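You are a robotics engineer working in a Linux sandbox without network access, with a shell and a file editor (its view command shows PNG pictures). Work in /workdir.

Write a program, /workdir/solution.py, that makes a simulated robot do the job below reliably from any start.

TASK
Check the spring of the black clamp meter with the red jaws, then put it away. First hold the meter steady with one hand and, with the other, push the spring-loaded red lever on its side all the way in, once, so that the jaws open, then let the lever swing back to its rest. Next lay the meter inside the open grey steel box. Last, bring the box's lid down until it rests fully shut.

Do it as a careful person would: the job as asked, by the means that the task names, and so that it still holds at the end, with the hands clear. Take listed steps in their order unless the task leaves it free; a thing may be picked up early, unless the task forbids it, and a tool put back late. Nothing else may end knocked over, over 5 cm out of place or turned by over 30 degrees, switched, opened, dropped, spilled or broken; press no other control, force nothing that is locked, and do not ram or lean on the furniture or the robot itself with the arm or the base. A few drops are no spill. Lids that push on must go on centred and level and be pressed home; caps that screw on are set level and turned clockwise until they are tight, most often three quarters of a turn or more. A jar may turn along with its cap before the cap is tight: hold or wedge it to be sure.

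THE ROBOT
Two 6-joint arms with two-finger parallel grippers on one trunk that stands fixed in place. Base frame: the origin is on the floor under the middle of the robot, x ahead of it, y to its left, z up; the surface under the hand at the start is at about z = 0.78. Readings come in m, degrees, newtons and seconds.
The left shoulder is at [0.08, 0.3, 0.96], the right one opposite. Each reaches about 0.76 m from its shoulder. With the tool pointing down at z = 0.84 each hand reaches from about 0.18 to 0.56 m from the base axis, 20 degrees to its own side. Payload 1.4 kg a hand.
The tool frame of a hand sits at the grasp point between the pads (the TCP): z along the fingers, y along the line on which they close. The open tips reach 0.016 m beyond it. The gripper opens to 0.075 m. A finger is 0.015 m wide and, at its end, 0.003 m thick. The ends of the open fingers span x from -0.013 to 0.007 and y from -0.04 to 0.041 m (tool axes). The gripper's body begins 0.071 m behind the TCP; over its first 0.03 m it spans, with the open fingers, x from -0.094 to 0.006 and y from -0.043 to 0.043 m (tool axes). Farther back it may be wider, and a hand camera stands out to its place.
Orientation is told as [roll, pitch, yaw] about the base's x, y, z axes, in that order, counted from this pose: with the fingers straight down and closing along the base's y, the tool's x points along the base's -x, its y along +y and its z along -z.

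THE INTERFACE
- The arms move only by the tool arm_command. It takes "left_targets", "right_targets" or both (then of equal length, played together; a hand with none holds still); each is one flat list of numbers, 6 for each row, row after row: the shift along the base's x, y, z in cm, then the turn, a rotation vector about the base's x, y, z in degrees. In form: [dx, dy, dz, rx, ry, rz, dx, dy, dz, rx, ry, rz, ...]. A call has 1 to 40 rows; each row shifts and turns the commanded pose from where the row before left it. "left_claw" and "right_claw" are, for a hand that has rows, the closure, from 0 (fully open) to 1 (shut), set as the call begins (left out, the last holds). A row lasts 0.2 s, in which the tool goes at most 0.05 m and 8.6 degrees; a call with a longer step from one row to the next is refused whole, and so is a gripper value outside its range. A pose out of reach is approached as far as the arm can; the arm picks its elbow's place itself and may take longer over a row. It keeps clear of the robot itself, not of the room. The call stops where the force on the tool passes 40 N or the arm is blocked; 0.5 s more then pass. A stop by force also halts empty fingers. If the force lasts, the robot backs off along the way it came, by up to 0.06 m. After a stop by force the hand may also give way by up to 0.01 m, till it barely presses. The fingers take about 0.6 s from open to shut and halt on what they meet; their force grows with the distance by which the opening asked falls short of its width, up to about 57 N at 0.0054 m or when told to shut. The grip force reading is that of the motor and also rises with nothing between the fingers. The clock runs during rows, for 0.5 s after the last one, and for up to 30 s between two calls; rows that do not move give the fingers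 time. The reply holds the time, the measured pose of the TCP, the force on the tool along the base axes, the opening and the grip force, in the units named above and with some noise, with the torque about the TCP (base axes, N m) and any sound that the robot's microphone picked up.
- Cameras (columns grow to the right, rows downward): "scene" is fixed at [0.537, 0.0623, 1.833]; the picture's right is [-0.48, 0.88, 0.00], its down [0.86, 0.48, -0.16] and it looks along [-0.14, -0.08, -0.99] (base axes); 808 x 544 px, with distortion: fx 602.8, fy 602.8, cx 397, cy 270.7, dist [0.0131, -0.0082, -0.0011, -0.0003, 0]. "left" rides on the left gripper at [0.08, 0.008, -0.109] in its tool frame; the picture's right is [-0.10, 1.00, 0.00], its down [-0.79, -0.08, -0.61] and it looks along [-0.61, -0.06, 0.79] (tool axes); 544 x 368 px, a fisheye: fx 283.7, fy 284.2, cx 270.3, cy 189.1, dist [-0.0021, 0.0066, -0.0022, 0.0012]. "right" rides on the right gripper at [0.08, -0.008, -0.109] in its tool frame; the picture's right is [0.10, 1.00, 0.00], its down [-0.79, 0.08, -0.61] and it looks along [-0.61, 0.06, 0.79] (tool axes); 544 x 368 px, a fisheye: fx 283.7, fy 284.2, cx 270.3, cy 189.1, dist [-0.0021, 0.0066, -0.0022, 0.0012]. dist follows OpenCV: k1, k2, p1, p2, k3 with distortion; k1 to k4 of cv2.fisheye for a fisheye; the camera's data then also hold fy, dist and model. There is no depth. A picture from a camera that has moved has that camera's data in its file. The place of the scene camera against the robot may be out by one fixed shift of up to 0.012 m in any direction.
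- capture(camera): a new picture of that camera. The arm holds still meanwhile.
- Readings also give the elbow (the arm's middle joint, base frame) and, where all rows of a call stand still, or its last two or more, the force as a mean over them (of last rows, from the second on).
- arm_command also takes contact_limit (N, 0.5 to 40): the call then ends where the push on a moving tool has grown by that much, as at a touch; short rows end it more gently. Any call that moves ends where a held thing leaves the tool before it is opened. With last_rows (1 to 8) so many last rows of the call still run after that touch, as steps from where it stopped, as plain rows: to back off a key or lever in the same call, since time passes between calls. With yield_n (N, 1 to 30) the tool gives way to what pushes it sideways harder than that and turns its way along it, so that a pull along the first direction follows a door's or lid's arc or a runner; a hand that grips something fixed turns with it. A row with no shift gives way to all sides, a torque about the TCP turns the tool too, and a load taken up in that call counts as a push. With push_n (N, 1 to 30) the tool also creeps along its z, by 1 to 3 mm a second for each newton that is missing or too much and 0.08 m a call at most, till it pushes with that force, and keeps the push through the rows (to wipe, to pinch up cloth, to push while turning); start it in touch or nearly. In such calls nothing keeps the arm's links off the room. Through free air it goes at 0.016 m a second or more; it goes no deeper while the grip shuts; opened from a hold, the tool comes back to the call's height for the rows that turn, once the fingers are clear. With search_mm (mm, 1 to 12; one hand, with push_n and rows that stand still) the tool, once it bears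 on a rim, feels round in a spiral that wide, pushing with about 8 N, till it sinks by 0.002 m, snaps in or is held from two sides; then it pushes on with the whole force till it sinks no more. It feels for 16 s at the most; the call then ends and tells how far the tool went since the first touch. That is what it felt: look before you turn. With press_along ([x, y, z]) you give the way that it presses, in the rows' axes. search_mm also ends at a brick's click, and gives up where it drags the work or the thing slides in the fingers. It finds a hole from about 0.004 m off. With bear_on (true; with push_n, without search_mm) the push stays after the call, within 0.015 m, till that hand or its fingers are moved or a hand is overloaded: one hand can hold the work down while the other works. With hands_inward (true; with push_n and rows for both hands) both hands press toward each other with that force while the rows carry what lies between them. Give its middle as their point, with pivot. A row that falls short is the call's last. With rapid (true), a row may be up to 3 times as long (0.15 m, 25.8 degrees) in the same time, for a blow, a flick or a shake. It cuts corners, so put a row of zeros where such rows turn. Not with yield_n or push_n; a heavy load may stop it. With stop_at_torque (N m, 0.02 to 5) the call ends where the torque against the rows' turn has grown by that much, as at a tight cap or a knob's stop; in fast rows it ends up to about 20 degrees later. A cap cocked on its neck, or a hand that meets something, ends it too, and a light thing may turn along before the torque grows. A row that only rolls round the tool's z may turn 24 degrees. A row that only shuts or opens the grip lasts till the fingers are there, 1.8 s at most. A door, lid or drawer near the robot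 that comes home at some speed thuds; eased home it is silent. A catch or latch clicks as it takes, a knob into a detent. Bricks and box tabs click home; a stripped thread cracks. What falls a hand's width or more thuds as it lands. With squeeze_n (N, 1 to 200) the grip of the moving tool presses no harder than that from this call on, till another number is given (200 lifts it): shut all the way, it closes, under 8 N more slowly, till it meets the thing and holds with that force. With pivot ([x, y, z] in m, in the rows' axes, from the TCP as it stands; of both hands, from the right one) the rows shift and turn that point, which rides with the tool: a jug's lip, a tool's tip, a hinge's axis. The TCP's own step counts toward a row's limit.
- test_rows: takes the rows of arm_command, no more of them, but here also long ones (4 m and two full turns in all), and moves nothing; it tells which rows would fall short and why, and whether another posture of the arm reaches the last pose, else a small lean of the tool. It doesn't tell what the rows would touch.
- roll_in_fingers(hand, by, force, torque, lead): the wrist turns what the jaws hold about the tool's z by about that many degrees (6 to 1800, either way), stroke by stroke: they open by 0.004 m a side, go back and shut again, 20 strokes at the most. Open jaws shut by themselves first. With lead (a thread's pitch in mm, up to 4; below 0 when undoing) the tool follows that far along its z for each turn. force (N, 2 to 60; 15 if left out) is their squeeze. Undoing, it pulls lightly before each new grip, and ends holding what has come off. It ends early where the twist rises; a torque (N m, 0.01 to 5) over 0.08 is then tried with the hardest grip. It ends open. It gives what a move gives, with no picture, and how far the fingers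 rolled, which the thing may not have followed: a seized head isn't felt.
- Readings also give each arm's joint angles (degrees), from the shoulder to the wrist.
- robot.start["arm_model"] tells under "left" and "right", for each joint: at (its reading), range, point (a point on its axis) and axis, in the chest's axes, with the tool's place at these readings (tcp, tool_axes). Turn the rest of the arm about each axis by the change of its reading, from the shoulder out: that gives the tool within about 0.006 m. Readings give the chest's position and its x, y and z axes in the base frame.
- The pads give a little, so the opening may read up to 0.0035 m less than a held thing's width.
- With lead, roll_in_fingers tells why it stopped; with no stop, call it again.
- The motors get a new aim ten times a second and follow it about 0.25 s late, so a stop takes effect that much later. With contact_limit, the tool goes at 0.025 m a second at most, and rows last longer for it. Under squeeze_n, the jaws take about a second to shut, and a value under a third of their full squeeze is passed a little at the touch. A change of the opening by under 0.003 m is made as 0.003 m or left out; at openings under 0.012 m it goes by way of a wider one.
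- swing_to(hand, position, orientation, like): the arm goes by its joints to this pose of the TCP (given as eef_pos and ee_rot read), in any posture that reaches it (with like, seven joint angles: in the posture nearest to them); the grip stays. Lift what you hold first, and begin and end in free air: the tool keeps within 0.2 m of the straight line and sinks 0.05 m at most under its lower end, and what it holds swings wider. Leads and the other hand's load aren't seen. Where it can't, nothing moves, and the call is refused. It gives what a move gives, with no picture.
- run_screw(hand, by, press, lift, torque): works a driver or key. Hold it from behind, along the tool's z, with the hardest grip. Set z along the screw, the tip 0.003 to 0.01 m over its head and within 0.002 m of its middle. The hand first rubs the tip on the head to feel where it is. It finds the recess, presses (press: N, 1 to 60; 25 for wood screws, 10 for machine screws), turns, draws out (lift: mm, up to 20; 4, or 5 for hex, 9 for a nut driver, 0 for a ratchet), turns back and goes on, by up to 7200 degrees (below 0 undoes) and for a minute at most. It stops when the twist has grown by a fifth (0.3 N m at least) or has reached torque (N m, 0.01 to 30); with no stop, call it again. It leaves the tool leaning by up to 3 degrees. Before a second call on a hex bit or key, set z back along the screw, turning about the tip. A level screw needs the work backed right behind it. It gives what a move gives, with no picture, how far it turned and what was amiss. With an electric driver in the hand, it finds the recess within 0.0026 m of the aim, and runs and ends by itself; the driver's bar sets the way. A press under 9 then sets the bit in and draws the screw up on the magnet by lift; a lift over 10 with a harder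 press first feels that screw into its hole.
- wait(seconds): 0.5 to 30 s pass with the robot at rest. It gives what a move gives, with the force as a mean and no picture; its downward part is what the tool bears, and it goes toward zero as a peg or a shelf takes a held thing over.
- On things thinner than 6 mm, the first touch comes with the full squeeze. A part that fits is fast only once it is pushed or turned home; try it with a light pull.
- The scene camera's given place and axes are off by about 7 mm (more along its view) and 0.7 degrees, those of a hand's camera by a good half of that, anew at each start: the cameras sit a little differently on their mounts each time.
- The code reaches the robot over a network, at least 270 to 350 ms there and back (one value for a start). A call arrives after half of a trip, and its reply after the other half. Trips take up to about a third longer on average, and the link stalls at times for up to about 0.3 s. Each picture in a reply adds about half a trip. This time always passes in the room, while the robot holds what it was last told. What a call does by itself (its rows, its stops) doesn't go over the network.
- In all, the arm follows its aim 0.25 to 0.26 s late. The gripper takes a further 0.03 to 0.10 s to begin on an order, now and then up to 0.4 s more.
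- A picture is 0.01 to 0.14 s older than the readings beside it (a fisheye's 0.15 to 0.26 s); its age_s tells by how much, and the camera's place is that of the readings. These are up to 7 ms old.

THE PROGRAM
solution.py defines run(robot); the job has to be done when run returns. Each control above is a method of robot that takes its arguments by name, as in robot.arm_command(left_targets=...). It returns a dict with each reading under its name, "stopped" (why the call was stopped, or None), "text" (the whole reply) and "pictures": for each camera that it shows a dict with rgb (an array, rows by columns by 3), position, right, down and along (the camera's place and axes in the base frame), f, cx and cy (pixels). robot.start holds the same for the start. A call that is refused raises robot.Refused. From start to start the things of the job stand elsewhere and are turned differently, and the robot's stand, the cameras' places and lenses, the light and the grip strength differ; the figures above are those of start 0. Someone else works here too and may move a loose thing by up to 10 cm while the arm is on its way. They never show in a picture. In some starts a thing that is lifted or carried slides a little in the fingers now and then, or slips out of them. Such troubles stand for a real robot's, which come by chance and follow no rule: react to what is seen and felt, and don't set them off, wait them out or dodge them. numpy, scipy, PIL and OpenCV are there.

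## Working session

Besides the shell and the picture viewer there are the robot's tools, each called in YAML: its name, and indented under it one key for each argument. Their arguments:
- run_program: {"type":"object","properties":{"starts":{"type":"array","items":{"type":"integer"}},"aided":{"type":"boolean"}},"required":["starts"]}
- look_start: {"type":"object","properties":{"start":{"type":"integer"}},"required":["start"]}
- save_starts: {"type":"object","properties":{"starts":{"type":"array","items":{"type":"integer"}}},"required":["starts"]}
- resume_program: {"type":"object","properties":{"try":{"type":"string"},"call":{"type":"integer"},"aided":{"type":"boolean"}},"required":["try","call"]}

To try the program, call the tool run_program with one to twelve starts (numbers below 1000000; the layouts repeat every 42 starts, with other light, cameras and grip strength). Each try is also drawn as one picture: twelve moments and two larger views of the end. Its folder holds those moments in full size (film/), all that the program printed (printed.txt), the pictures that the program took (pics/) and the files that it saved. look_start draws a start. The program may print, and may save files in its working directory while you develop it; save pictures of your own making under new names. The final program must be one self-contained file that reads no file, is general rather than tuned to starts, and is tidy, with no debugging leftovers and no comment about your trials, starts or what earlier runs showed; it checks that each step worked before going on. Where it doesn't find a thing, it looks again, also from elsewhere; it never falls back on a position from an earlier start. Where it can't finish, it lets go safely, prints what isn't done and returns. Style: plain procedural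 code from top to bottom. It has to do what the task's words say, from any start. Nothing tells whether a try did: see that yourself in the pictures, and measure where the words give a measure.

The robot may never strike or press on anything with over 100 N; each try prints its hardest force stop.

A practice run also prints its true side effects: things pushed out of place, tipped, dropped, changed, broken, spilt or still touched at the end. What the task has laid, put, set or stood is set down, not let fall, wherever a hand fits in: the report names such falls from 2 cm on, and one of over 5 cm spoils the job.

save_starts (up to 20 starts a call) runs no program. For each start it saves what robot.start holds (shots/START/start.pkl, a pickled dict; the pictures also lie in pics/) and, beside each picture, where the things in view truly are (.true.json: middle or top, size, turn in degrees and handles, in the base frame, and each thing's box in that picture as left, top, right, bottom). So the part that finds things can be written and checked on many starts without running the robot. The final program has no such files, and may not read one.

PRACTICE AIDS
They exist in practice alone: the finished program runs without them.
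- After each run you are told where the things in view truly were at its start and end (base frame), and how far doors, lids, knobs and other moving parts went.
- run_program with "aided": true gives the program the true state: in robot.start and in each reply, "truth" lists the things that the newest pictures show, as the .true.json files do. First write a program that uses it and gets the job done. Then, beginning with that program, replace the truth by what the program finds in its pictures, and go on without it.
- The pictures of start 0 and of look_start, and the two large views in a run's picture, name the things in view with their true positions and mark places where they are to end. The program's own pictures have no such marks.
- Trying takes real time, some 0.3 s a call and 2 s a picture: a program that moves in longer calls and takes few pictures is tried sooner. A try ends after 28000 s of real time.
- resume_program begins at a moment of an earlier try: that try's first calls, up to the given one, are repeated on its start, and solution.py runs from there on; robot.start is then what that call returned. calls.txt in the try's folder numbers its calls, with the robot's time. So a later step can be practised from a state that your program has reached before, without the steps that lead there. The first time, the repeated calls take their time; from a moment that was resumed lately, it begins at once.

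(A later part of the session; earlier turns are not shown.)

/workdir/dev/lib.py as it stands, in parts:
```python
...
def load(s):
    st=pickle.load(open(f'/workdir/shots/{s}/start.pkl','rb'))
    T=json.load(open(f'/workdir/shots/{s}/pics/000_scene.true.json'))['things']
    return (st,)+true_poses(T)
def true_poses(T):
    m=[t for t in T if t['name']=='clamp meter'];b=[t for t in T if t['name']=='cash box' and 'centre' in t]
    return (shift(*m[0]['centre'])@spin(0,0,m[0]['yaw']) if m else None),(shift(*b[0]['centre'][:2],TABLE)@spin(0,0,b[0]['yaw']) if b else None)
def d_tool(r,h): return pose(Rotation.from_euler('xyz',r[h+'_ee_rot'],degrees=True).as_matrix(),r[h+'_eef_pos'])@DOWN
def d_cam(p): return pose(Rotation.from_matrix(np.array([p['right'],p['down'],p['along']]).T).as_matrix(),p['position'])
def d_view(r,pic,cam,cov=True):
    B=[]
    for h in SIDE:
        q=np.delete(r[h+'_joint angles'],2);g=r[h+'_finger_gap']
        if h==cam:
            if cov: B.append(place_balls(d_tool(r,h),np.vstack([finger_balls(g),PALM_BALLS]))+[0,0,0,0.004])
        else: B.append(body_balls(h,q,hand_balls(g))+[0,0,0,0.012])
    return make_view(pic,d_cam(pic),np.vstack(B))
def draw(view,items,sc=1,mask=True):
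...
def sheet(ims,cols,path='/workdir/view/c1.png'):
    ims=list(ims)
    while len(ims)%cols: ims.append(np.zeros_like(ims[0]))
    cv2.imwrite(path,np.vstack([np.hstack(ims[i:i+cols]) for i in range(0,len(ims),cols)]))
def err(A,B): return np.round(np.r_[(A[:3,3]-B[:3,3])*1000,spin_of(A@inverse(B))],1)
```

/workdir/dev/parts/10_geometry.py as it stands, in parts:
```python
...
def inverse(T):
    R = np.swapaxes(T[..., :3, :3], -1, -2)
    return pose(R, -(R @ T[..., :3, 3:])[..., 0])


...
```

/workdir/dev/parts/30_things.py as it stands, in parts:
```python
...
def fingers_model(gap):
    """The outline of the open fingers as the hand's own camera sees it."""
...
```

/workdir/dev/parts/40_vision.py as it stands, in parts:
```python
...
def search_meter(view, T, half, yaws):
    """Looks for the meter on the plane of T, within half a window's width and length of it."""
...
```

```bash
cd /workdir/dev; cat parts/40_vision.py lib.py t5.py
```

```text
# ---------------------------------------------------------------- vision


def make_view(picture, camera, robot_balls):
    """A picture with its camera's pose, its colour maps and the pixels that the robot does not cover."""
    view = dict(picture, camera=camera)
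    rgb = cv2.GaussianBlur(picture["rgb"].astype(np.float32), (0, 0), 0.7)
    light = rgb.mean(2)
    free = np.ones(light.shape, np.uint8)
    balls = place_balls(inverse(camera), robot_balls)
    balls = balls[balls[:, 2] > 0.02]
    sizes = 2 + picture["f"] * balls[:, 3] / np.minimum(np.linalg.norm(balls[:, :3], axis=1), 1.3 * balls[:, 2])
    for (u, v), size in zip(project(view, balls[:, :3]), sizes):
        cv2.circle(free, (int(u), int(v)), int(size), 0, -1)
    free[:2], free[-2:], free[:, :2], free[:, -2:] = 0, 0, 0, 0
    r, g, b = np.moveaxis(np.log(cv2.GaussianBlur(rgb, (0, 0), 0.6) + 6), 2, 0)
    warm, hue = r - b, r + b - 2 * g
    wood = (free > 0) & (light > 60) & (light < 235) & (warm > 0.14) & (warm < 0.65) & (abs(hue + 0.14) < 0.16)
    level, warmth, tint = 130.0, 0.38, -0.13
    if wood.mean() > 0.02:
        level, warmth, tint = np.percentile(light[wood], 65), np.percentile(warm[wood], 60), np.median(hue[wood])
    off_steel = np.hypot(warm - warmth + 0.32, 0.5 * (hue - tint - 0.11))
    view["free"] = free.astype(np.float32)
    view["maps"] = np.stack([np.clip((r - g - (warmth + tint) / 2 - 0.1) / 0.7, 0, 1),
                             np.clip(light / level, 0, 1.5),
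                             np.clip(1.6 - 1.6 * light / level, 0, 1.6),
                             np.clip(1.15 - off_steel / 0.25, 0, 1)], -1).astype(np.float32)
    return view


def project(view, points):
    """Pixels of points in the camera's frame."""
    k, (x, y, z) = view["dist"], np.moveaxis(points, -1, 0)
    if view["model"] == "fisheye":
        r = np.hypot(x, y) + 1e-12
        t = np.arctan2(r, z)
        t2 = np.minimum(t * t, 2.5)
        s = t * (1 + t2 * (k[0] + t2 * (k[1] + t2 * (k[2] + t2 * k[3])))) / r
        u, v = x * s, y * s
    else:
        x, y = x / np.maximum(z, 0.01), y / np.maximum(z, 0.01)
        r2 = np.minimum(x * x + y * y, 2.0)
        s = 1 + r2 * (k[0] + r2 * (k[1] + r2 * k[4]))
        u = x * s + 2 * k[2] * x * y + k[3] * (r2 + 2 * x * x)
        v = y * s + k[2] * (r2 + 2 * y * y) + 2 * k[3] * x * y
    return np.stack([u * view["f"] + view["cx"], v * view["fy"] + view["cy"]], -1)


def sample(image, pixels):
    return cv2.remap(image, pixels.astype(np.float32), None, cv2.INTER_LINEAR)


def crosses(origin, rays, low, high):
    """Where rays from the origin enter a block, in lengths of each ray; infinite where they miss it."""
    rays = np.where(abs(rays) < 1e-9, 1e-9, rays)
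    a, b = (np.array(low) - origin) / rays, (np.array(high) - origin) / rays
    enter, leave = np.minimum(a, b).max(-1), np.maximum(a, b).min(-1)
    return np.where((enter < leave) & (leave > 0), enter, np.inf)


def outline(view, model, T, angle):
    """The model's visible edges: points in its frame, which of them move, colours and normals in the picture."""
    edges = np.vstack([model["edges"]] * 2)
    sign = np.repeat([1, -1], len(model["edges"]))[:, None]
    moves, colour, seen = edges[:, 14] > 0, edges[:, 13].astype(int), inverse(view["camera"]) @ T
    eyes = inverse(seen)[:3, 3], inverse(seen @ hinged(model, angle))[:3, 3]
    outward = sign * unit(np.cross(edges[:, 3:6], edges[:, :3] - np.where(moves[:, None], eyes[1], eyes[0])))
    points = edges[:, :3] + edges[:, 12:13] * outward
    keep = (np.sum(outward * edges[:, 6:9], 1) >= 0) & (np.sum(outward * edges[:, 9:12], 1) >= 0)
    beside = posed(model, points + 0.0015 * outward, moves, angle)
    for low, high, block_moves in model["blocks"]:
        local = place(hinged(model, -angle * block_moves), beside) - eyes[block_moves]
        entry = crosses(eyes[block_moves], local, np.add(low, 0.001), np.subtract(high, 0.001))
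        keep &= np.where(colour == STEEL, np.isinf(entry) | (moves == block_moves), entry > 1)
    inside, ahead = (place(seen, posed(model, p, moves, angle)) for p in (points, points + 0.001 * edges[:, 3:6]))
    pixels = project(view, inside)
    normals = unit(project(view, ahead) - pixels)[:, ::-1] * [1, -1]
    normals *= np.sign(np.sum(normals * (project(view, place(seen, beside)) - pixels), 1))[:, None]
    keep &= (inside[:, 2] > 0.02) & (sample(view["free"], pixels[None])[0] > 0.99)
    return points[keep], moves[keep], colour[keep], normals[keep]


def posed(model, points, moves, angle):
    return np.where(moves[:, None], place(hinged(model, angle), points), points)


def find_edges(view, pixels, normals, colour, span):
    """How far along its normal each edge lies in the picture, and how clear it is (0 to 1)."""
    steps = np.arange(-span - 2, span + 2.1, 0.5)
    across = pixels[:, None] + steps[:, None] * normals[:, None]
    sideways = normals[:, None, ::-1] * [1, -1]
    values = sum(sample(view["maps"], across + k * sideways) for k in (-1.2, 0, 1.2)) / 3
    values, free = values[np.arange(len(pixels)), :, colour], sample(view["free"], across)
    drop = (values[:, :-6] - values[:, 6:]) * (np.minimum(free[:, :-6], free[:, 6:]) > 0.99)
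    steps, rows = steps[3:-3], np.arange(len(pixels))
    peak = (drop[:, 1:-1] >= drop[:, :-2]) & (drop[:, 1:-1] > drop[:, 2:])
    best = 1 + np.argmax(peak * drop[:, 1:-1] * np.exp(-0.5 * (steps[1:-1] / span) ** 2), 1)
    before, top, after = (drop[rows, best + k] for k in (-1, 0, 1))
    exact = np.clip((before - after) / np.minimum(2 * (before - 2 * top + after), -1e-6), -1, 1)
    return steps[best] + 0.5 * exact, np.clip((top - 0.08) / 0.22, 0, 1) * peak[rows, best - 1]


def fit(view, model, T, angle, spread, spans):
    """Moves the model from T until its outline lies on the picture's edges.

    spread tells how far each of x, y, z, the three turns and the hinge angle may be expected to be out.
    Gives the pose, the hinge angle, and for each visible edge point how well it matched and whether it moves.
    """
    def state(x):
        x = x * spread
        return T @ shift(*x[:3]) @ spin(*x[3:6]), angle + x[6]

    def pixels_at(x):
        at, turned = state(x)
        return project(view, place(inverse(view["camera"]) @ at, posed(model, points, moves, turned)))

    x = np.zeros(7)
    for span in spans:
        points, moves, colour, normals = outline(view, model, *state(x))
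        if len(points) < 12:
            return {"pose": T, "angle": angle, "match": np.zeros(1), "moves": np.zeros(1, bool)}
        pixels = pixels_at(x)
        offset, clear = find_edges(view, pixels, normals, colour, span)
        J = np.stack([np.sum((pixels_at(x + 0.01 * e) - pixels) * normals, 1) / 0.01 for e in np.eye(7)], 1)
        step, noise = np.zeros(7), 1.5 + span / 2
        for scale in (1, 0.6, 0.4, 0.3, 0.3):
            weight = clear / (1 + ((offset - J @ step) / (scale * span)) ** 2) ** 2 / noise ** 2
            step = np.linalg.solve(J.T @ (weight[:, None] * J) + np.eye(7), J.T @ (weight * offset) - x)
        x += step
    at, turned = state(x)
    return {"pose": at, "angle": turned, "match": clear * (abs(offset - J @ step) < 2), "moves": moves}


def top_view(view, T, half, cell):
    """The colour maps laid on the x-y plane of T, and where that plane can be seen."""
    x, y = np.meshgrid(*(cell * np.arange(-round(h / cell), round(h / cell) + 1) for h in half))
    points = place(inverse(view["camera"]) @ T, vector(x, y, 0))
    pixels = project(view, points)
    return sample(view["maps"], pixels), sample(view["free"], pixels) * (points[..., 2] > 0.02), x, y


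def best_match(maps, patterns, x, y, T):
    """The pose on the plane of T at which one of the patterns, each given with its yaw, scores highest."""
    best = -np.inf, T
    for yaw, pattern in patterns:
        score = sum(cv2.filter2D(m.astype(np.float32), -1, p.astype(np.float32), borderType=cv2.BORDER_CONSTANT)
                    for m, p in zip(maps, pattern))
        at = np.unravel_index(np.argmax(score), score.shape)
        if score[at] > best[0]:
            best = score[at], T @ shift(x[at], y[at], 0) @ spin(0, 0, yaw)
    return best


def meter_pattern(yaw, cell):
    """What the meter looks like from above: weights for the red map and for the dark one."""
    x, y = np.meshgrid(*[cell * np.arange(-round(0.105 / cell), round(0.105 / cell) + 1)] * 2)
    p = place(spin(0, 0, -yaw), vector(x, y, 0))[..., :2]
    body, dial = (np.max(np.maximum(np.array(low[:2]) - p, p - high[:2]), -1) for low, high in (METER_BODY, METER_DIAL))
    rods = METER["edges"][METER["edges"][:, 13] == RED, :2]
    rod = np.linalg.norm(p[..., None, :] - rods, axis=-1).min(-1)
    around = (np.minimum(body, rod - 0.005) < 0.014) & (body > 0.004) & (rod > 0.009)
    red, black, white = (rod < 0.0055) & (body > 0), (body < 0) & (dial > 0.002), dial < -0.002
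    return (1.5 * red / red.sum() - around / around.sum() - black / black.sum(),
            black / black.sum() - 0.5 * white / white.sum() - 0.5 * around / around.sum())


def search_meter(view, T, half, yaws):
    """Looks for the meter on the plane of T, within half a window's width and length of it."""
    cell = 0.003
    maps, seen, x, y = top_view(view, T @ shift(0, 0, 0.008), np.add(half, 0.09), cell)
    dark = np.clip(2.5 * maps[..., DARK] - 1.9, 0, 1)
    patterns = ((yaw, meter_pattern(yaw, cell)) for yaw in yaws)
    return best_match([maps[..., RED] * seen, (dark - 0.4) * seen], patterns, x, y, T)


def box_pattern(view, T, yaw, angle, cell):
    """The box's silhouette on the plane of T, as the camera would see it there, with a rim round it."""
    n = round(0.3 / cell)
    eye, shape = (inverse(T) @ view["camera"])[:3, 3], np.zeros((2 * n + 1, 2 * n + 1), np.uint8)
    for low, high, moves in BOX["blocks"]:
        at = shift(0, 0, TABLE - T[2, 3]) @ spin(0, 0, yaw) @ hinged(BOX, angle * moves)
        rays = place(at, vector(*grid(*zip(np.maximum(low, (-1, -1, 0.045)), high)))) - eye
        flat = eye[:2] - rays[:, :2] * eye[2] / rays[:, 2:]
        cv2.fillConvexPoly(shape, cv2.convexHull(np.round(flat / cell + n).astype(np.int32)), 1)
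    rim = cv2.dilate(shape, np.ones((7, 7), np.uint8)) - shape
    return [(shape - 1.0 * rim) * cell ** 2 / 0.042]


def search_box(view, T, half, angle):
    cell = 0.005
    T = levelled(T, TABLE + 0.05)
    maps, seen, x, y = top_view(view, T, np.add(half, 0.22), cell)
    steel = maps[..., STEEL] * np.clip(5 * maps[..., BRIGHT] - 1.25, 0, 1) * (maps[..., BRIGHT] < 1.45)
    dim = maps[..., STEEL] * (maps[..., BRIGHT] < 0.45)
    patterns = ((yaw, box_pattern(view, T, yaw, angle, cell)) for yaw in range(0, 360, 5))
    score, found = best_match([np.maximum(2 * steel - 1, 0.8 * dim - 1) * seen], patterns, x, y, T)
    return score, levelled(found, TABLE)


import glob,os,pickle,json,warnings,time
warnings.simplefilter('ignore')
for f in sorted(glob.glob('/workdir/dev/parts/*.py')): exec(compile(open(f).read(),f,'exec'))
np.set_printoptions(precision=4,suppress=True,linewidth=170)
STARTS=sorted(int(d) for d in os.listdir('/workdir/shots') if os.path.exists(f'/workdir/shots/{d}/start.pkl'))
def load(s):
    st=pickle.load(open(f'/workdir/shots/{s}/start.pkl','rb'))
    T=json.load(open(f'/workdir/shots/{s}/pics/000_scene.true.json'))['things']
    return (st,)+true_poses(T)
def true_poses(T):
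    m=[t for t in T if t['name']=='clamp meter'];b=[t for t in T if t['name']=='cash box' and 'centre' in t]
    return (shift(*m[0]['centre'])@spin(0,0,m[0]['yaw']) if m else None),(shift(*b[0]['centre'][:2],TABLE)@spin(0,0,b[0]['yaw']) if b else None)
def d_tool(r,h): return pose(Rotation.from_euler('xyz',r[h+'_ee_rot'],degrees=True).as_matrix(),r[h+'_eef_pos'])@DOWN
def d_cam(p): return pose(Rotation.from_matrix(np.array([p['right'],p['down'],p['along']]).T).as_matrix(),p['position'])
def d_view(r,pic,cam,cov=True):
    B=[]
    for h in SIDE:
        q=np.delete(r[h+'_joint angles'],2);g=r[h+'_finger_gap']
        if h==cam:
            if cov: B.append(place_balls(d_tool(r,h),np.vstack([finger_balls(g),PALM_BALLS]))+[0,0,0,0.004])
        else: B.append(body_balls(h,q,hand_balls(g))+[0,0,0,0.012])
    return make_view(pic,d_cam(pic),np.vstack(B))
def draw(view,items,sc=1,mask=True):
    im=view['rgb'][:,:,::-1].copy()
    if mask: im[view['free']==0]=im[view['free']==0]*0.7+np.array([60,0,0])
    im=cv2.resize(im,None,fx=sc,fy=sc,interpolation=cv2.INTER_CUBIC)
    for model,T,a,col in items:
        p,mv,c,n=outline(view,model,T,a)
        for u,v in project(view,place(inverse(view['camera'])@T,posed(model,p,mv,a))):
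            cv2.circle(im,(int((u+.5)*sc*8-4),int((v+.5)*sc*8-4)),8,col,-1,cv2.LINE_AA,3)
    return im
def sheet(ims,cols,path='/workdir/view/c1.png'):
    ims=list(ims)
    while len(ims)%cols: ims.append(np.zeros_like(ims[0]))
    cv2.imwrite(path,np.vstack([np.hstack(ims[i:i+cols]) for i in range(0,len(ims),cols)]))
def err(A,B): return np.round(np.r_[(A[:3,3]-B[:3,3])*1000,spin_of(A@inverse(B))],1)
from lib import *
ims=[]
for s in STARTS:
    st,M,B=load(s)
    q=np.delete(st['left_joint angles'],2);assert apart(arm_at('left',q)[0],d_tool(st,'left'))[0]<0.002 and abs(joints_for('left',d_tool(st,'left'))-q).max()<0.4
    t=time.time()
    v=d_view(st,st['pictures']['scene'],'scene')
    sm,T=search_meter(v,shift(0.46,0,METER_Z),(0.22,0.42),range(0,360,8))
    f=fit(v,METER,T,0,np.array([.01,.01,.008,1,1,8,0.1]),(5,3,2,2))
    sb,U=search_box(v,shift(0.48,0.13,TABLE),(0.18,0.3),105)
    sb,U=search_box(v,U,(0.03,0.03),105)
    g=fit(v,BOX,U,105,np.array([.015,.015,.008,1,1,6,0.1]),(10,6,4,2,2))
    print(s,'meter %.2f %.2f %3d'%(sm,f['match'].mean(),len(f['match'])),err(f['pose'],M),'box %.2f %.2f %3d'%(sb,g['match'].mean(),len(g['match'])),err(g['pose'],B),'%.1fs'%(time.time()-t))
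    ims.append(draw(v,[(METER,f['pose'],0,(0,255,0)),(BOX,g['pose'],105,(0,255,255))]))
    cv2.putText(ims[-1],str(s),(5,25),0,0.9,(0,255,255),2)
pickle.dump(ims,open('/tmp/ims.pkl','wb'))
```

```bash
cd /workdir/dev; cat base.py expcommon.py exp3.py; cat ../runs/005_start2/calls.txt | head -40; ls ../runs/005_start2 ../runs/005_start2/pics | head -60
```

```text
import numpy as np
import cv2
from scipy.spatial.transform import Rotation

DOWN = np.diag([-1.0, 1.0, -1.0])


def rot(v):
    return cv2.Rodrigues(np.asarray(v, float))[0]


def rotvec(R):
    return Rotation.from_matrix(R).as_rotvec()


def rx(a):
    return rot([np.radians(a), 0, 0])


def ry(a):
    return rot([0, np.radians(a), 0])


def rz(a):
    return rot([0, 0, np.radians(a)])


def pose(R, p):
    T = np.eye(4)
    T[:3, :3], T[:3, 3] = R, p
    return T


def inv(T):
    return pose(T[:3, :3].T, -T[:3, :3].T @ T[:3, 3])


def apply(T, P):
    return np.asarray(P, float) @ T[:3, :3].T + T[:3, 3]


def tool_pose(r, h):
    R = Rotation.from_euler("xyz", r[h + "_ee_rot"], degrees=True).as_matrix() @ DOWN
    return pose(R, r[h + "_eef_pos"])


def euler(T):
    return Rotation.from_matrix(T[:3, :3] @ DOWN).as_euler("xyz", degrees=True)


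def camera_pose(pic):
    R = np.array([pic["right"], pic["down"], pic["along"]], float).T
    u, _, v = np.linalg.svd(R)
    return pose(u @ v, pic["position"])


def project(pic, P):
    """Pixels of points given in the camera's frame."""
    P = np.asarray(P, float)
    k = pic["dist"]
    x, y, z = P[..., 0], P[..., 1], P[..., 2]
    if pic["model"] == "fisheye":
        r = np.hypot(x, y) + 1e-12
        t = np.arctan2(r, z)
        t2 = np.minimum(t * t, 2.5)
        s = t * (1 + t2 * (k[0] + t2 * (k[1] + t2 * (k[2] + t2 * k[3])))) / r
        u, v = x * s, y * s
    else:
        x, y = x / np.maximum(z, 1e-3), y / np.maximum(z, 1e-3)
        r2 = np.minimum(x * x + y * y, 2.0)
        s = 1 + r2 * (k[0] + r2 * (k[1] + r2 * k[4]))
        u = x * s + 2 * k[2] * x * y + k[3] * (r2 + 2 * x * x)
        v = y * s + k[2] * (r2 + 2 * y * y) + 2 * k[3] * x * y
    return np.stack([u * pic["f"] + pic["cx"], v * pic["fy"] + pic["cy"]], -1)


def rays(pic, px):
    px = np.asarray(px, float).reshape(-1, 1, 2)
    K = np.array([[pic["f"], 0, pic["cx"]], [0, pic["fy"], pic["cy"]], [0, 0, 1]])
    k = np.asarray(pic["dist"], float)
    if pic["model"] == "fisheye":
        n = cv2.fisheye.undistortPoints(px, K, k)
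    else:
        n = cv2.undistortPoints(px, K, k)
    d = np.c_[n.reshape(-1, 2), np.ones(len(px))]
    return d / np.linalg.norm(d, axis=1)[:, None]


SIDE = {"left": 1.0, "right": -1.0}
LOW = np.array([-148.0, -88, 2, -88, 2, -118])
HIGH = np.array([173.0, 118, 175, 88, 178, 118])
UPPER, FORE, FORE_BEND = 0.264, np.hypot(0.245, 0.06), np.degrees(np.arctan2(0.06, 0.245))


def joints_for(h, T):
    """Joint angles (six, degrees) for the tool pose T, or None."""
    s = SIDE[h]
    x, z = T[:3, 0], T[:3, 2]
    w = T[:3, 3] - 0.1663 * z - 0.044 * x - np.array([0.06, 0.3 * s, 0.96])
    az = np.arctan2(w[1], w[0])
    out, left = np.array([np.cos(az), np.sin(az), 0]), np.array([-np.sin(az), np.cos(az), 0])
    swing = np.arcsin(np.clip(z @ left, -1, 1))
    dip = np.arctan2(-z[2], z @ out)
    if dip < -np.pi / 2:
        dip += 2 * np.pi
    a, b = w @ out - 0.02 - 0.074 * np.cos(dip), w[2] + 0.074 * np.sin(dip)
    d = np.hypot(a, b)
    c = (d * d - UPPER ** 2 - FORE ** 2) / (2 * UPPER * FORE)
    if abs(c) > 1:
        return None
    bend = np.arccos(c)
    q2 = np.degrees(np.arctan2(a, b) - np.arctan2(FORE * np.sin(bend), UPPER + FORE * np.cos(bend)))
    q3 = np.degrees(bend) + FORE_BEND
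    q4 = np.degrees(dip) + 90 - q2 - q3
    x0 = -np.sin(dip) * out - np.cos(dip) * np.array([0, 0, 1.0])
    roll = np.degrees(np.arctan2(np.cross(x0, x) @ z, x0 @ x))
    return np.array([-s * np.degrees(az), q2, q3, q4, 90 + s * np.degrees(swing), -s * roll])

import pickle, warnings
warnings.simplefilter('ignore')
np.set_printoptions(precision=4,suppress=True,linewidth=160)
LOG=[]
S={}
def note(tag,r,h=None):
    if 'left_eef_pos' in r: S['r']=r
    LOG.append((tag,S['r'],r))
    if h:
        tr={t['name']:t for t in r.get('truth',[])}
        print(tag,r['t'],r['stopped'],r[h+'_eef_pos'],r[h+'_ee_rot'],'F',r[h+'_force'],'gap',r[h+'_finger_gap'],r[h+'_grasp_force'],'lid',tr.get('cash box lid',{}).get('now'),'lever',tr.get('clamp meter jaw lever',{}).get('now'),[l for l in r['text'].split('\n') if not any(l.startswith(k) for k in ('t:','left_','right_','chest','left joints','right joints'))])
    return r
def rows_between(A,B,step,turn=7.0):
    d=B[:3,3]-A[:3,3];v=np.degrees(rotvec(B[:3,:3]@A[:3,:3].T))
    n=int(max(1,np.ceil(np.linalg.norm(d)/step),np.ceil(np.linalg.norm(v)/turn)))
    return [list(map(float,np.r_[d*100,v]/n))]*n
def go(robot,h,T,step=0.03,tag='go',**kw):
    rows=rows_between(tool_pose(S['r'],h),T,step)
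    return note(tag,robot.arm_command(**{h+'_targets':sum(rows,[])},**kw),h)
def shift(robot,h,d,n=1,tag='shift',**kw):
    return note(tag,robot.arm_command(**{h+'_targets':[float(x)*100/n for x in list(d)+[0,0,0]]*n},**kw),h)
def claw(robot,h,c,**kw):
    return note('claw',robot.arm_command(**{h+'_targets':[0]*24,h+'_claw':c},**kw),h)
def swing(robot,h,T):
    print('want',T[:3,3],joints_for(h,T))
    return note('swing',robot.swing_to(hand=h,position=list(map(float,T[:3,3])),orientation=list(map(float,euler(T)))),h)
def cap(robot,c,tag='cap'):
    return note(tag,robot.capture(camera=c))
def truth(r,name):
    return [t for t in r['truth'] if t['name']==name and 'centre' in t][0]
def run(robot):
    S['r']=robot.start
    LOG.append(('start',robot.start,robot.start))
    try: experiment(robot)
    finally: pickle.dump(LOG,open('log.pkl','wb'))
def experiment(robot):
    b=truth(robot.start,'cash box')
    B=pose(rz(b['yaw']),b['centre'][:2]+[0.78])
    note('up',robot.arm_command(left_targets=[0,1,3,0,0,0]*4,right_targets=[0,0,3,0,0,0]*4,left_claw=1),'left')
    def at(a,u,w,tilt):
        c,s=np.cos(np.radians(a)),np.sin(np.radians(a))
        p=np.array([-0.07,0.086-u*c+w*s,0.054+u*s+w*c])
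        return B@pose(rx(-tilt)@DOWN,p)@pose(np.eye(3),[0,0,-0.016])
    T=at(105,0.14,0.065,45);print(joints_for('left',T))
    U=T.copy();U[2,3]+=0.05;U[1,3]+=0.02
    go(robot,'left',U);go(robot,'left',T);go(robot,'left',T)
    cap(robot,'left','lid')
    prev=105
    for a in (100,92,85,78,70,60,50,40,30,20,10,5):
        tilt=45*a/105
        go(robot,'left',at((a+prev)/2,0.14,0.034,tilt),step=0.005,tag='m%d'%a)
        go(robot,'left',at(a,0.14,0.034,tilt),step=0.005,tag='a%d'%a)
        go(robot,'left',at(a,0.14,0.055,tilt),step=0.01,tag='back')
        r=note('wait',robot.wait(seconds=2),'left')
        prev=a
        if a in (60,20): cap(robot,'scene');cap(robot,'left')
        if truth(r,'cash box lid')['now']<a-15: break
    cap(robot,'scene');cap(robot,'left')
    go(robot,'left',at(0,0.14,0.055,0),step=0.02,tag='over')
    r=go(robot,'left',at(0,0.14,0.015,0),step=0.004,tag='press',contact_limit=10)
    shift(robot,'left',[0,0,0.05],2)
    cap(robot,'scene');cap(robot,'left')
    for p,pit,yaw in [([-0.10,0.0,0.14],-25,0),([-0.10,-0.05,0.13],-25,-30),([-0.12,0.1,0.13],-25,-40)]:
        go(robot,'left',B@pose(rz(yaw)@ry(pit)@DOWN,p));cap(robot,'left','shut')
1 1.5 s arm_command
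2 2.6 s arm_command
3 3.9 s arm_command
4 5.2 s arm_command
5 5.6 s capture
6 8.1 s arm_command
7 10.2 s arm_command
8 11.3 s arm_command
9 14.2 s wait
10 16.7 s arm_command
11 18.2 s arm_command
12 19.3 s arm_command
13 22.2 s wait
14 23.9 s arm_command
15 25.3 s arm_command
16 26.8 s arm_command
17 29.7 s wait
18 31.8 s arm_command
19 33.2 s arm_command
20 34.7 s arm_command
21 37.6 s wait
22 39.8 s arm_command
23 41.3 s arm_command
24 42.8 s arm_command
25 45.7 s wait
26 46.2 s capture
27 46.8 s capture
28 49.7 s arm_command
29 53.0 s arm_command
30 54.3 s arm_command
31 54.7 s capture
32 55.2 s capture
33 57.3 s arm_command
34 57.7 s capture
35 59.7 s arm_command
36 60.1 s capture
37 62.2 s arm_command
38 62.6 s capture
../runs/005_start2:
calls.txt
film
film.png
log.pkl
pics
printed.txt
solution.py

../runs/005_start2/pics:
000_left.json
000_left.png
000_right.json
000_right.png
000_scene.json
000_scene.png
006_left.json
006_left.png
034_scene.json
034_scene.png
035_left.json
035_left.png
040_scene.json
040_scene.png
041_left.json
041_left.png
043_left.json
043_left.png
046_left.json
046_left.png
048_left.json
048_left.png
```

View /workdir/start0/pics/000_scene.png

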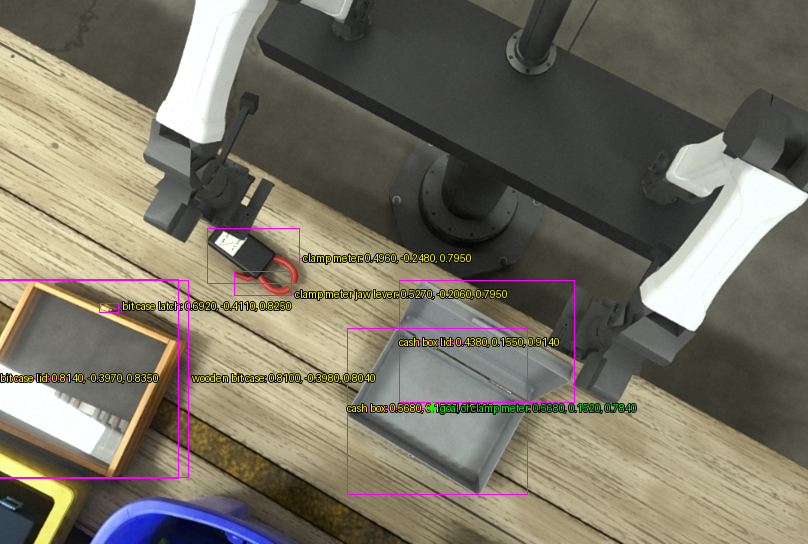

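```bash
cd /workdir/dev; cat > t7.py <<'E'
from lib import *
for run in ('003_start0','004_start10','005_start2'):
    L=pickle.load(open(f'/workdir/runs/{run}/log.pkl','rb'))
    last=None
    for i,e in enumerate(L):
        r=e[-1]
        if 'left_eef_pos' in r: last=r
        for c,p in r.get('pictures',{}).items():
            if c=='scene': continue
            print(run,i,e[0],c,last[c+'_eef_pos'],last[c+'_ee_rot'],last[c+'_finger_gap'],[t['name'] for t in r.get('truth',[])], err(inverse(d_tool(last,c))@d_cam(p),np.eye(4)))
E
python t7.py; cat exp1.py exp2.py
```

```text
003_start0 8 right right [0.5795, -0.0486, 1.3015] [129.8, -89.7, -104.4] 0.0751 ['clamp meter', 'clamp meter jaw lever', 'cash box', 'cash box lid', 'carton end flap'] [  79.9   -7.8 -109.9  -30.5  -27.7   81.2]
003_start0 11 right right [0.5809, -0.0493, 1.2994] [-178.5, -89.9, -156.4] 0.0 ['clamp meter', 'clamp meter jaw lever', 'cash box', 'cash box lid', 'carton end flap'] [  79.5   -7.5 -110.2  -30.5  -27.7   81.2]
003_start0 15 right right [0.583, -0.048, 1.2946] [89.2, 0.0, -65.1] 0.0748 ['clamp meter', 'clamp meter jaw lever', 'cash box', 'cash box lid', 'carton end flap'] [  80.2   -7.4 -110.4  -30.4  -27.7   81.2]
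003_start0 18 right right [0.5833, -0.0483, 1.2943] [89.4, 0.0, -65.1] 0.0 ['clamp meter', 'clamp meter jaw lever', 'cash box', 'cash box lid', 'carton end flap'] [  80.3   -7.6 -110.3  -30.4  -27.7   81.2]
003_start0 22 right right [0.582, -0.0497, 1.2957] [-89.6, 0.0, 115.1] 0.0751 ['clamp meter', 'clamp meter jaw lever', 'cash box', 'cash box lid', 'carton end flap'] [  79.5   -8.2 -110.3  -30.7  -27.7   81.2]
003_start0 25 right right [0.582, -0.0497, 1.2958] [-89.6, 0.0, 115.1] 0.0 ['clamp meter', 'clamp meter jaw lever', 'cash box', 'cash box lid', 'carton end flap'] [  79.5   -8.1 -110.3  -30.7  -27.7   81.2]
003_start0 29 right right [0.4818, -0.099, 1.4987] [179.8, -30.1, -155.0] 0.0748 ['clamp meter', 'clamp meter jaw lever', 'cash box', 'cash box lid'] [  79.4   -7.6 -109.4  -30.4  -27.7   81.2]
003_start0 32 right right [0.4818, -0.0989, 1.4987] [179.8, -30.1, -155.0] 0.0 ['clamp meter', 'clamp meter jaw lever', 'cash box', 'cash box lid'] [  79.2   -7.6 -109.5  -30.4  -27.7   81.2]
004_start10 0 start right [0.3977, -0.3003, 0.8843] [0.4, -0.2, 0.0] 0.0751 ['clamp meter', 'clamp meter jaw lever', 'cash box', 'cash box lid', 'cash box', 'bit case latch', 'inner red case latch', 'bit case lid', 'wooden bit case', 'grinding point', 'grinding point', 'grinding point', 'grinding point', 'grinding point', 'grinding point'] [  80.6   -7.2 -109.9  -30.5  -27.8   81.1]
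004_start10 0 start left [0.3995, 0.2977, 0.886] [-0.4, -0.7, -0.5] 0.0751 ['clamp meter', 'clamp meter jaw lever', 'cash box', 'cash box lid', 'cash box', 'bit case latch', 'inner red case latch', 'bit case lid', 'wooden bit case', 'grinding point', 'grinding point', 'grinding point', 'grinding point', 'grinding point', 'grinding point'] [  80.7    8.4 -109.5  -28.4  -31.5   91.8]
004_start10 5 meter right [0.4498, -0.1074, 0.8945] [-0.2, 0.2, -45.2] 0.0751 ['clamp meter', 'clamp meter jaw lever', 'cash box', 'cash box lid', 'cash box', 'bit case latch', 'grinding point', 'grinding point', 'grinding point', 'grinding point', 'bit case lid', 'wooden bit case', 'inner red case latch'] [  81.1   -8.  -109.7  -30.5  -27.8   81.1]
004_start10 8 meter right [0.443, -0.1007, 0.8531] [0.0, 0.0, -45.2] 0.0751 ['clamp meter', 'clamp meter jaw lever', 'cash box', 'cash box lid', 'cash box', 'bit case latch', 'grinding point', 'grinding point', 'grinding point', 'grinding point', 'bit case lid', 'wooden bit case', 'inner red case latch'] [  81.7   -7.8 -109.7  -30.5  -27.8   81. ]
004_start10 11 meter right [0.4676, -0.1243, 0.8447] [-0.1, -0.1, -44.8] 0.0751 ['clamp meter', 'clamp meter jaw lever', 'cash box', 'cash box lid', 'bit case latch', 'cash box', 'grinding point', 'grinding point', 'grinding point', 'grinding point', 'bit case lid', 'wooden bit case', 'grinding point', 'inner red case latch', 'grinding point'] [  81.    -7.8 -109.7  -30.6  -27.7   81.2]
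004_start10 14 meter right [0.4371, -0.0936, 0.8839] [-0.2, 0.1, 15.1] 0.0751 ['clamp meter', 'clamp meter jaw lever', 'cash box', 'cash box lid', 'cash box', 'bit case latch', 'grinding point', 'grinding point', 'grinding point', 'grinding point', 'inner red case latch', 'bit case lid'] [  80.7   -7.3 -110.   -30.5  -27.7   81.2]
004_start10 18 box left [0.3564, 0.249, 1.0446] [-0.8, -19.5, 0.1] 0.0751 ['clamp meter', 'clamp meter jaw lever', 'cash box', 'cash box lid', 'cash box', 'bit case latch', 'inner red case latch'] [  80.4    8.5 -109.7  -28.4  -31.4   91.7]
004_start10 20 box left [0.3346, 0.251, 0.9562] [0.5, -10.7, 0.0] 0.0751 ['clamp meter', 'clamp meter jaw lever', 'cash box', 'cash box lid', 'cash box', 'bit case latch', 'inner red case latch'] [  80.8    8.3 -109.7  -28.4  -31.4   91.8]
004_start10 22 box left [0.3985, 0.248, 0.927] [0.3, 0.2, 0.2] 0.0751 ['clamp meter', 'clamp meter jaw lever', 'cash box', 'cash box lid', 'cash box', 'inner red case latch', 'bit case latch'] [  80.7    8.3 -109.4  -28.5  -31.5   91.7]
004_start10 24 box left [0.3917, 0.2495, 0.9465] [0.0, 0.4, 59.4] 0.0751 ['clamp meter', 'clamp meter jaw lever', 'cash box', 'cash box lid', 'cash box', 'inner red case latch', 'bit case latch'] [  79.8    8.2 -109.3  -28.4  -31.4   91.8]
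004_start10 26 box left [0.3894, 0.2507, 0.9501] [-1.2, 0.1, -78.9] 0.0751 ['clamp meter', 'clamp meter jaw lever', 'cash box', 'cash box lid', 'cash box', 'inner red case latch', 'bit case latch'] [  81.     7.2 -109.5  -28.5  -31.4   91.8]
004_start10 28 box left [0.3889, 0.2487, 1.0036] [0.7, -0.4, -1.3] 0.0751 ['clamp meter', 'clamp meter jaw lever', 'cash box', 'cash box lid', 'cash box', 'bit case latch', 'inner red case latch'] [  80.9    8.2 -109.6  -28.4  -31.4   91.8]
004_start10 33 lid left [0.5686, 0.2508, 1.0876] [-0.1, -36.9, 0.1] 0.0 ['clamp meter', 'clamp meter jaw lever', 'cash box', 'cash box lid', 'inner red case latch', 'cash box', 'carton end flap', 'carton bottom flap', 'carton top flap', 'bit case latch', 'lot tag', 'lot tag', 'sink drain', 'drain extension tube', 'red case lid', 'mixer faucet'] [  78.5    7.7 -101.5  -28.9  -31.9   91.6]
004_start10 43 cap left [0.4476, 0.2516, 1.0135] [-0.6, -9.2, 0.0] 0.0 ['clamp meter', 'clamp meter jaw lever', 'cash box', 'cash box lid', 'cash box', 'inner red case latch', 'bit case latch', 'carton end flap', 'carton bottom flap', 'carton top flap'] [  80.5    7.9 -109.4  -28.4  -31.4   91.8]
004_start10 49 cap left [0.4632, 0.2506, 0.9741] [1.2, -16.8, 0.1] 0.0 ['clamp meter', 'clamp meter jaw lever', 'cash box', 'cash box lid', 'cash box', 'inner red case latch', 'bit case latch', 'carton end flap', 'carton bottom flap', 'carton top flap'] [  80.4    8.5 -109.6  -28.3  -31.4   91.8]
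004_start10 55 cap left [0.3961, 0.2511, 0.9772] [-0.2, -14.7, -0.2] 0.0 ['clamp meter', 'clamp meter jaw lever', 'cash box', 'cash box lid', 'cash box', 'inner red case latch', 'bit case latch'] [  80.7    8.1 -109.7  -28.4  -31.4   91.7]
004_start10 63 cap left [0.3607, 0.2486, 0.9846] [-0.1, -15.0, -0.1] 0.0 ['clamp meter', 'clamp meter jaw lever', 'cash box', 'cash box lid', 'cash box', 'bit case latch', 'inner red case latch'] [  80.8    8.3 -109.3  -28.4  -31.5   91.8]
005_start2 0 start right [0.398, -0.3027, 0.8843] [-0.5, -0.2, 0.0] 0.075 ['clamp meter', 'clamp meter jaw lever', 'cash box', 'cash box lid', 'cash box', 'bit case latch', 'bit case lid', 'wooden bit case', 'grinding point', 'grinding point', 'grinding point', 'grinding point', 'grinding point', 'grinding point', 'grinding point'] [  80.2   -6.9 -110.2  -30.7  -27.6   81.2]
005_start2 0 start left [0.3967, 0.3017, 0.8847] [0.1, 0.1, 0.0] 0.075 ['clamp meter', 'clamp meter jaw lever', 'cash box', 'cash box lid', 'cash box', 'bit case latch', 'bit case lid', 'wooden bit case', 'grinding point', 'grinding point', 'grinding point', 'grinding point', 'grinding point', 'grinding point', 'grinding point'] [  80.1    8.8 -109.5  -28.5  -31.2   91.9]
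005_start2 5 lid left [0.4015, 0.3187, 0.9917] [-15.1, 0.3, -3.6] 0.0 ['clamp meter', 'clamp meter jaw lever', 'cash box', 'cash box lid', 'cash box', 'bit case latch', 'inner red case latch', 'bit case lid', 'wooden bit case', 'grinding point', 'grinding point'] [  80.     8.7 -110.2  -28.5  -31.2   91.9]
005_start2 27 cap left [0.3962, 0.1764, 0.9991] [-29.7, -0.2, -11.4] 0.0 ['clamp meter', 'clamp meter jaw lever', 'cash box lid', 'cash box', 'bit case latch', 'inner red case latch', 'bit case lid', 'wooden bit case', 'grinding point', 'grinding point'] [  80.3    8.4 -110.   -28.5  -31.2   91.8]
005_start2 32 cap left [0.3682, 0.0304, 0.9087] [0.3, 0.4, -10.9] 0.0 ['clamp meter', 'clamp meter jaw lever', 'cash box lid', 'cash box', 'bit case latch', 'bit case lid', 'wooden bit case', 'grinding point', 'grinding point'] [  80.     8.6 -109.6  -28.5  -31.3   91.8]
005_start2 34 shut left [0.3517, 0.0852, 0.9222] [-0.2, -24.4, -10.7] 0.0 ['clamp meter', 'clamp meter jaw lever', 'cash box lid', 'cash box', 'bit case latch', 'bit case lid', 'wooden bit case', 'grinding point', 'grinding point'] [  80.8    9.1 -108.8  -28.6  -31.1   91.9]
005_start2 36 shut left [0.3393, 0.0445, 0.9109] [0.4, -25.3, -40.6] 0.0 ['clamp meter', 'clamp meter jaw lever', 'cash box lid', 'cash box', 'bit case latch', 'bit case lid', 'wooden bit case', 'grinding point', 'grinding point'] [  80.6    8.4 -109.9  -28.4  -31.3   91.9]
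005_start2 38 shut left [0.352, 0.1852, 0.9106] [-0.1, -25.6, -51.2] 0.0 ['clamp meter', 'clamp meter jaw lever', 'cash box lid', 'cash box', 'bit case latch', 'bit case lid', 'inner red case latch', 'wooden bit case', 'grinding point', 'grinding point'] [  81.5    8.8 -110.2  -28.1  -31.2   91.8]
import pickle
LOG=[]
def run(robot):
    def note(tag,r):
        LOG.append((tag,r)); print(tag, {k:v for k,v in r.items() if k in('t','stopped','left_eef_pos','left_ee_rot','right_eef_pos','right_ee_rot','right_joint angles','right_force','right_finger_gap')}, list(r.get('pictures',{})))
        return r
    def swing(h,T):
        try:
            r=robot.swing_to(hand=h,position=list(map(float,T[:3,3])),orientation=list(map(float,euler(T))))
            print('want',np.round(T[:3,3],4),np.round(euler(T),1),np.round(joints_for(h,T),1))
            return note('swing',r)
        except robot.Refused as e:
            print('refused',e)
    try:
        r=note('up',robot.arm_command(left_targets=[0,0,4,0,0,0]*5,right_targets=[0,0,4,0,0,0]*5))
        print(r['text'])
        r=note('still',robot.arm_command(right_targets=[0]*6))
        r=note('still',robot.arm_command(right_targets=[0]*18))
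        r=note('cap',robot.capture(camera='scene'))
        print(r['text'])
        print(robot.test_rows(right_targets=[30,0,0,0,0,0]))
        swing('left',pose(rz(40)@ry(-40)@DOWN,[0.30,0.50,1.1]))
        for R,p in [(rz(25)@ry(-90)@DOWN,[0.58,-0.05,1.3]),(rz(25)@rx(90)@ry(-90)@DOWN,[0.58,-0.05,1.3]),(rz(25)@rx(-90)@ry(-90)@DOWN,[0.58,-0.05,1.3]),(rz(25)@ry(-150)@DOWN,[0.48,-0.1,1.5])]:
            swing('right',pose(R,p))
            for c in (0,1):
                note('claw',robot.arm_command(right_targets=[0]*24,right_claw=c))
                note('scene',robot.capture(camera='scene'))
                note('right',robot.capture(camera='right'))
    finally:
        pickle.dump(LOG,open('log.pkl','wb'))
def experiment(robot):
    m=truth(robot.start,'clamp meter');b=truth(robot.start,'cash box')
    M=pose(rz(m['yaw']),m['centre']);B=pose(rz(b['yaw']),b['centre'][:2]+[0.78])
    note('up',robot.arm_command(left_targets=[0,0,3,0,0,0]*4,right_targets=[0,0,3,0,0,0]*4),'left')
    swing(robot,'left',pose(rz(30)@ry(-20)@DOWN,[0.30,0.45,1.08]))
    # close-ups of the meter
    for p,pit,yaw in [([-0.02,0,0.10],0,180),([-0.01,0,0.06],0,180),([-0.045,0,0.05],0,180),([-0.0,0.0,0.09],0,240)]:
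        T=M@pose(rz(yaw)@ry(pit)@DOWN,p)
        print(joints_for('right',T))
        go(robot,'right',T);go(robot,'right',T);cap(robot,'right','meter')
    swing(robot,'right',pose(rz(-10)@ry(-20)@DOWN,[0.35,-0.35,1.05]))
    cap(robot,'scene')
    for p,pit,yaw in [([0.36,0.25,1.05],-20,0),([0.33,0.25,0.95],-10,0),([0.40,0.25,0.93],0,0),([0.39,0.25,0.95],0,60),([0.39,0.25,0.95],0,-80),([0.39,0.25,1.0],0,0)]:
        go(robot,'left',pose(rz(yaw)@ry(pit)@DOWN,p));cap(robot,'left','box')
    claw(robot,'left',1)
    R=ry(-35)@DOWN
    go(robot,'left',pose(R,[0.42,0.25,1.08]))
    go(robot,'left',pose(R,[0.585,0.25,1.08]))
    go(robot,'left',pose(ry(-22)@DOWN,[0.58,0.25,1.0]))
    cap(robot,'left','lid')
    hinge=np.array([0.48,0.25,0.834])
    for a in range(116,40,-8):
        p=hinge+0.165*np.array([-np.cos(np.radians(a)),0,np.sin(np.radians(a))])
        go(robot,'left',pose(ry(-15)@DOWN,p),step=0.008,tag='a%d'%a)
        note('wait',robot.wait(seconds=1),'left')
        if a in (92,76,60): cap(robot,'scene');cap(robot,'left')
    shift(robot,'left',[0,0,0.04],2)
    note('wait',robot.wait(seconds=3),'left')
    cap(robot,'scene');cap(robot,'left')
```

```bash
cd /workdir/dev; cat > t8.py <<'E'
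from lib import *
L=pickle.load(open(f'/workdir/runs/004_start10/log.pkl','rb'))
ims=[];ims2=[]
for i in (5,8,11,14):
    tag,s,r=L[i]
    M,B=true_poses(r['truth']);p=r['pictures']['right']
    v=d_view(s,p,'right');t=time.time()
    sc,T=search_meter(v,M,(0.05,0.05),range(-24,25,6))
    f=fit(v,METER,T,0,np.array([.015,.015,.015,4,4,6,0.1]),(14,9,6,4,3,2,2))
    C=inverse(v['camera']@inverse(f['pose'])) # meter in camera
    tool=d_tool(s,'right');true_tool=M@inverse(f['pose'])@tool
    print(i,round(sc,2),f['match'].mean().round(2),len(f['match']),'search',err(T,M),'fit',err(f['pose'],M),'tool true-read',err(true_tool,tool),round(time.time()-t,2))
    v0=d_view(s,p,'right',False)
    g=fit(v0,fingers_model(s['right_finger_gap']),tool,0,np.array([.004,.004,.002,.5,.5,.5,0.1]),(14,9,6,4,3,2,2))
    print('   fingers',g['match'].mean().round(2),len(g['match']),err(inverse(tool)@g['pose'],np.eye(4)))
    im=draw(v,[(METER,f['pose'],0,(0,255,0)),(METER,M,0,(255,0,255))],2,False)
    im2=draw(v0,[(fingers_model(s['right_finger_gap']),g['pose'],0,(0,255,255))],2,False)
    ims.append(np.maximum(im,im2))
sheet(ims,2)
E
python t8.py
```

```text
5 1.18 0.92 200 search [-4.2  0.   0.   0.   0.   0. ] fit [-2.2 -0.8 -6.  -0.8  0.8  1.4] tool true-read [ 0.4 -1.1  6.   0.8 -0.8 -1.4] 0.16
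   fingers 0.84 88 [ 1.3 -6.   1.  -0.1 -0.   0.1]
8 1.26 0.93 216 search [-2.1 -2.1  0.   0.   0.   0. ] fit [-1.9 -0.6 -6.5 -0.4  0.4  1.5] tool true-read [ 1.2 -0.1  6.5  0.4 -0.4 -1.5] 0.15
   fingers 0.8 88 [ 1.8 -5.8  0.9 -0.   0.   0. ]
11 0.96 0.94 170 search [ 0.  -4.2  0.   0.   0.   0. ] fit [-1.5 -3.7 -8.7 -1.  -0.2  1.4] tool true-read [ 1.   1.9  8.1  1.   0.2 -1.4] 0.14
   fingers 0.83 88 [ 1.2 -5.9  0.8 -0.   0.   0.1]
14 1.55 0.97 218 search [ 4.2 -4.2  0.   0.   0.   0. ] fit [ 5.8 -0.3 -5.  -0.9 -1.   1.5] tool true-read [-4.2 -1.1  5.1  0.9  1.  -1.5] 0.15
   fingers 0.83 88 [ 1.  -5.4  0.6 -0.   0.   0. ]
```

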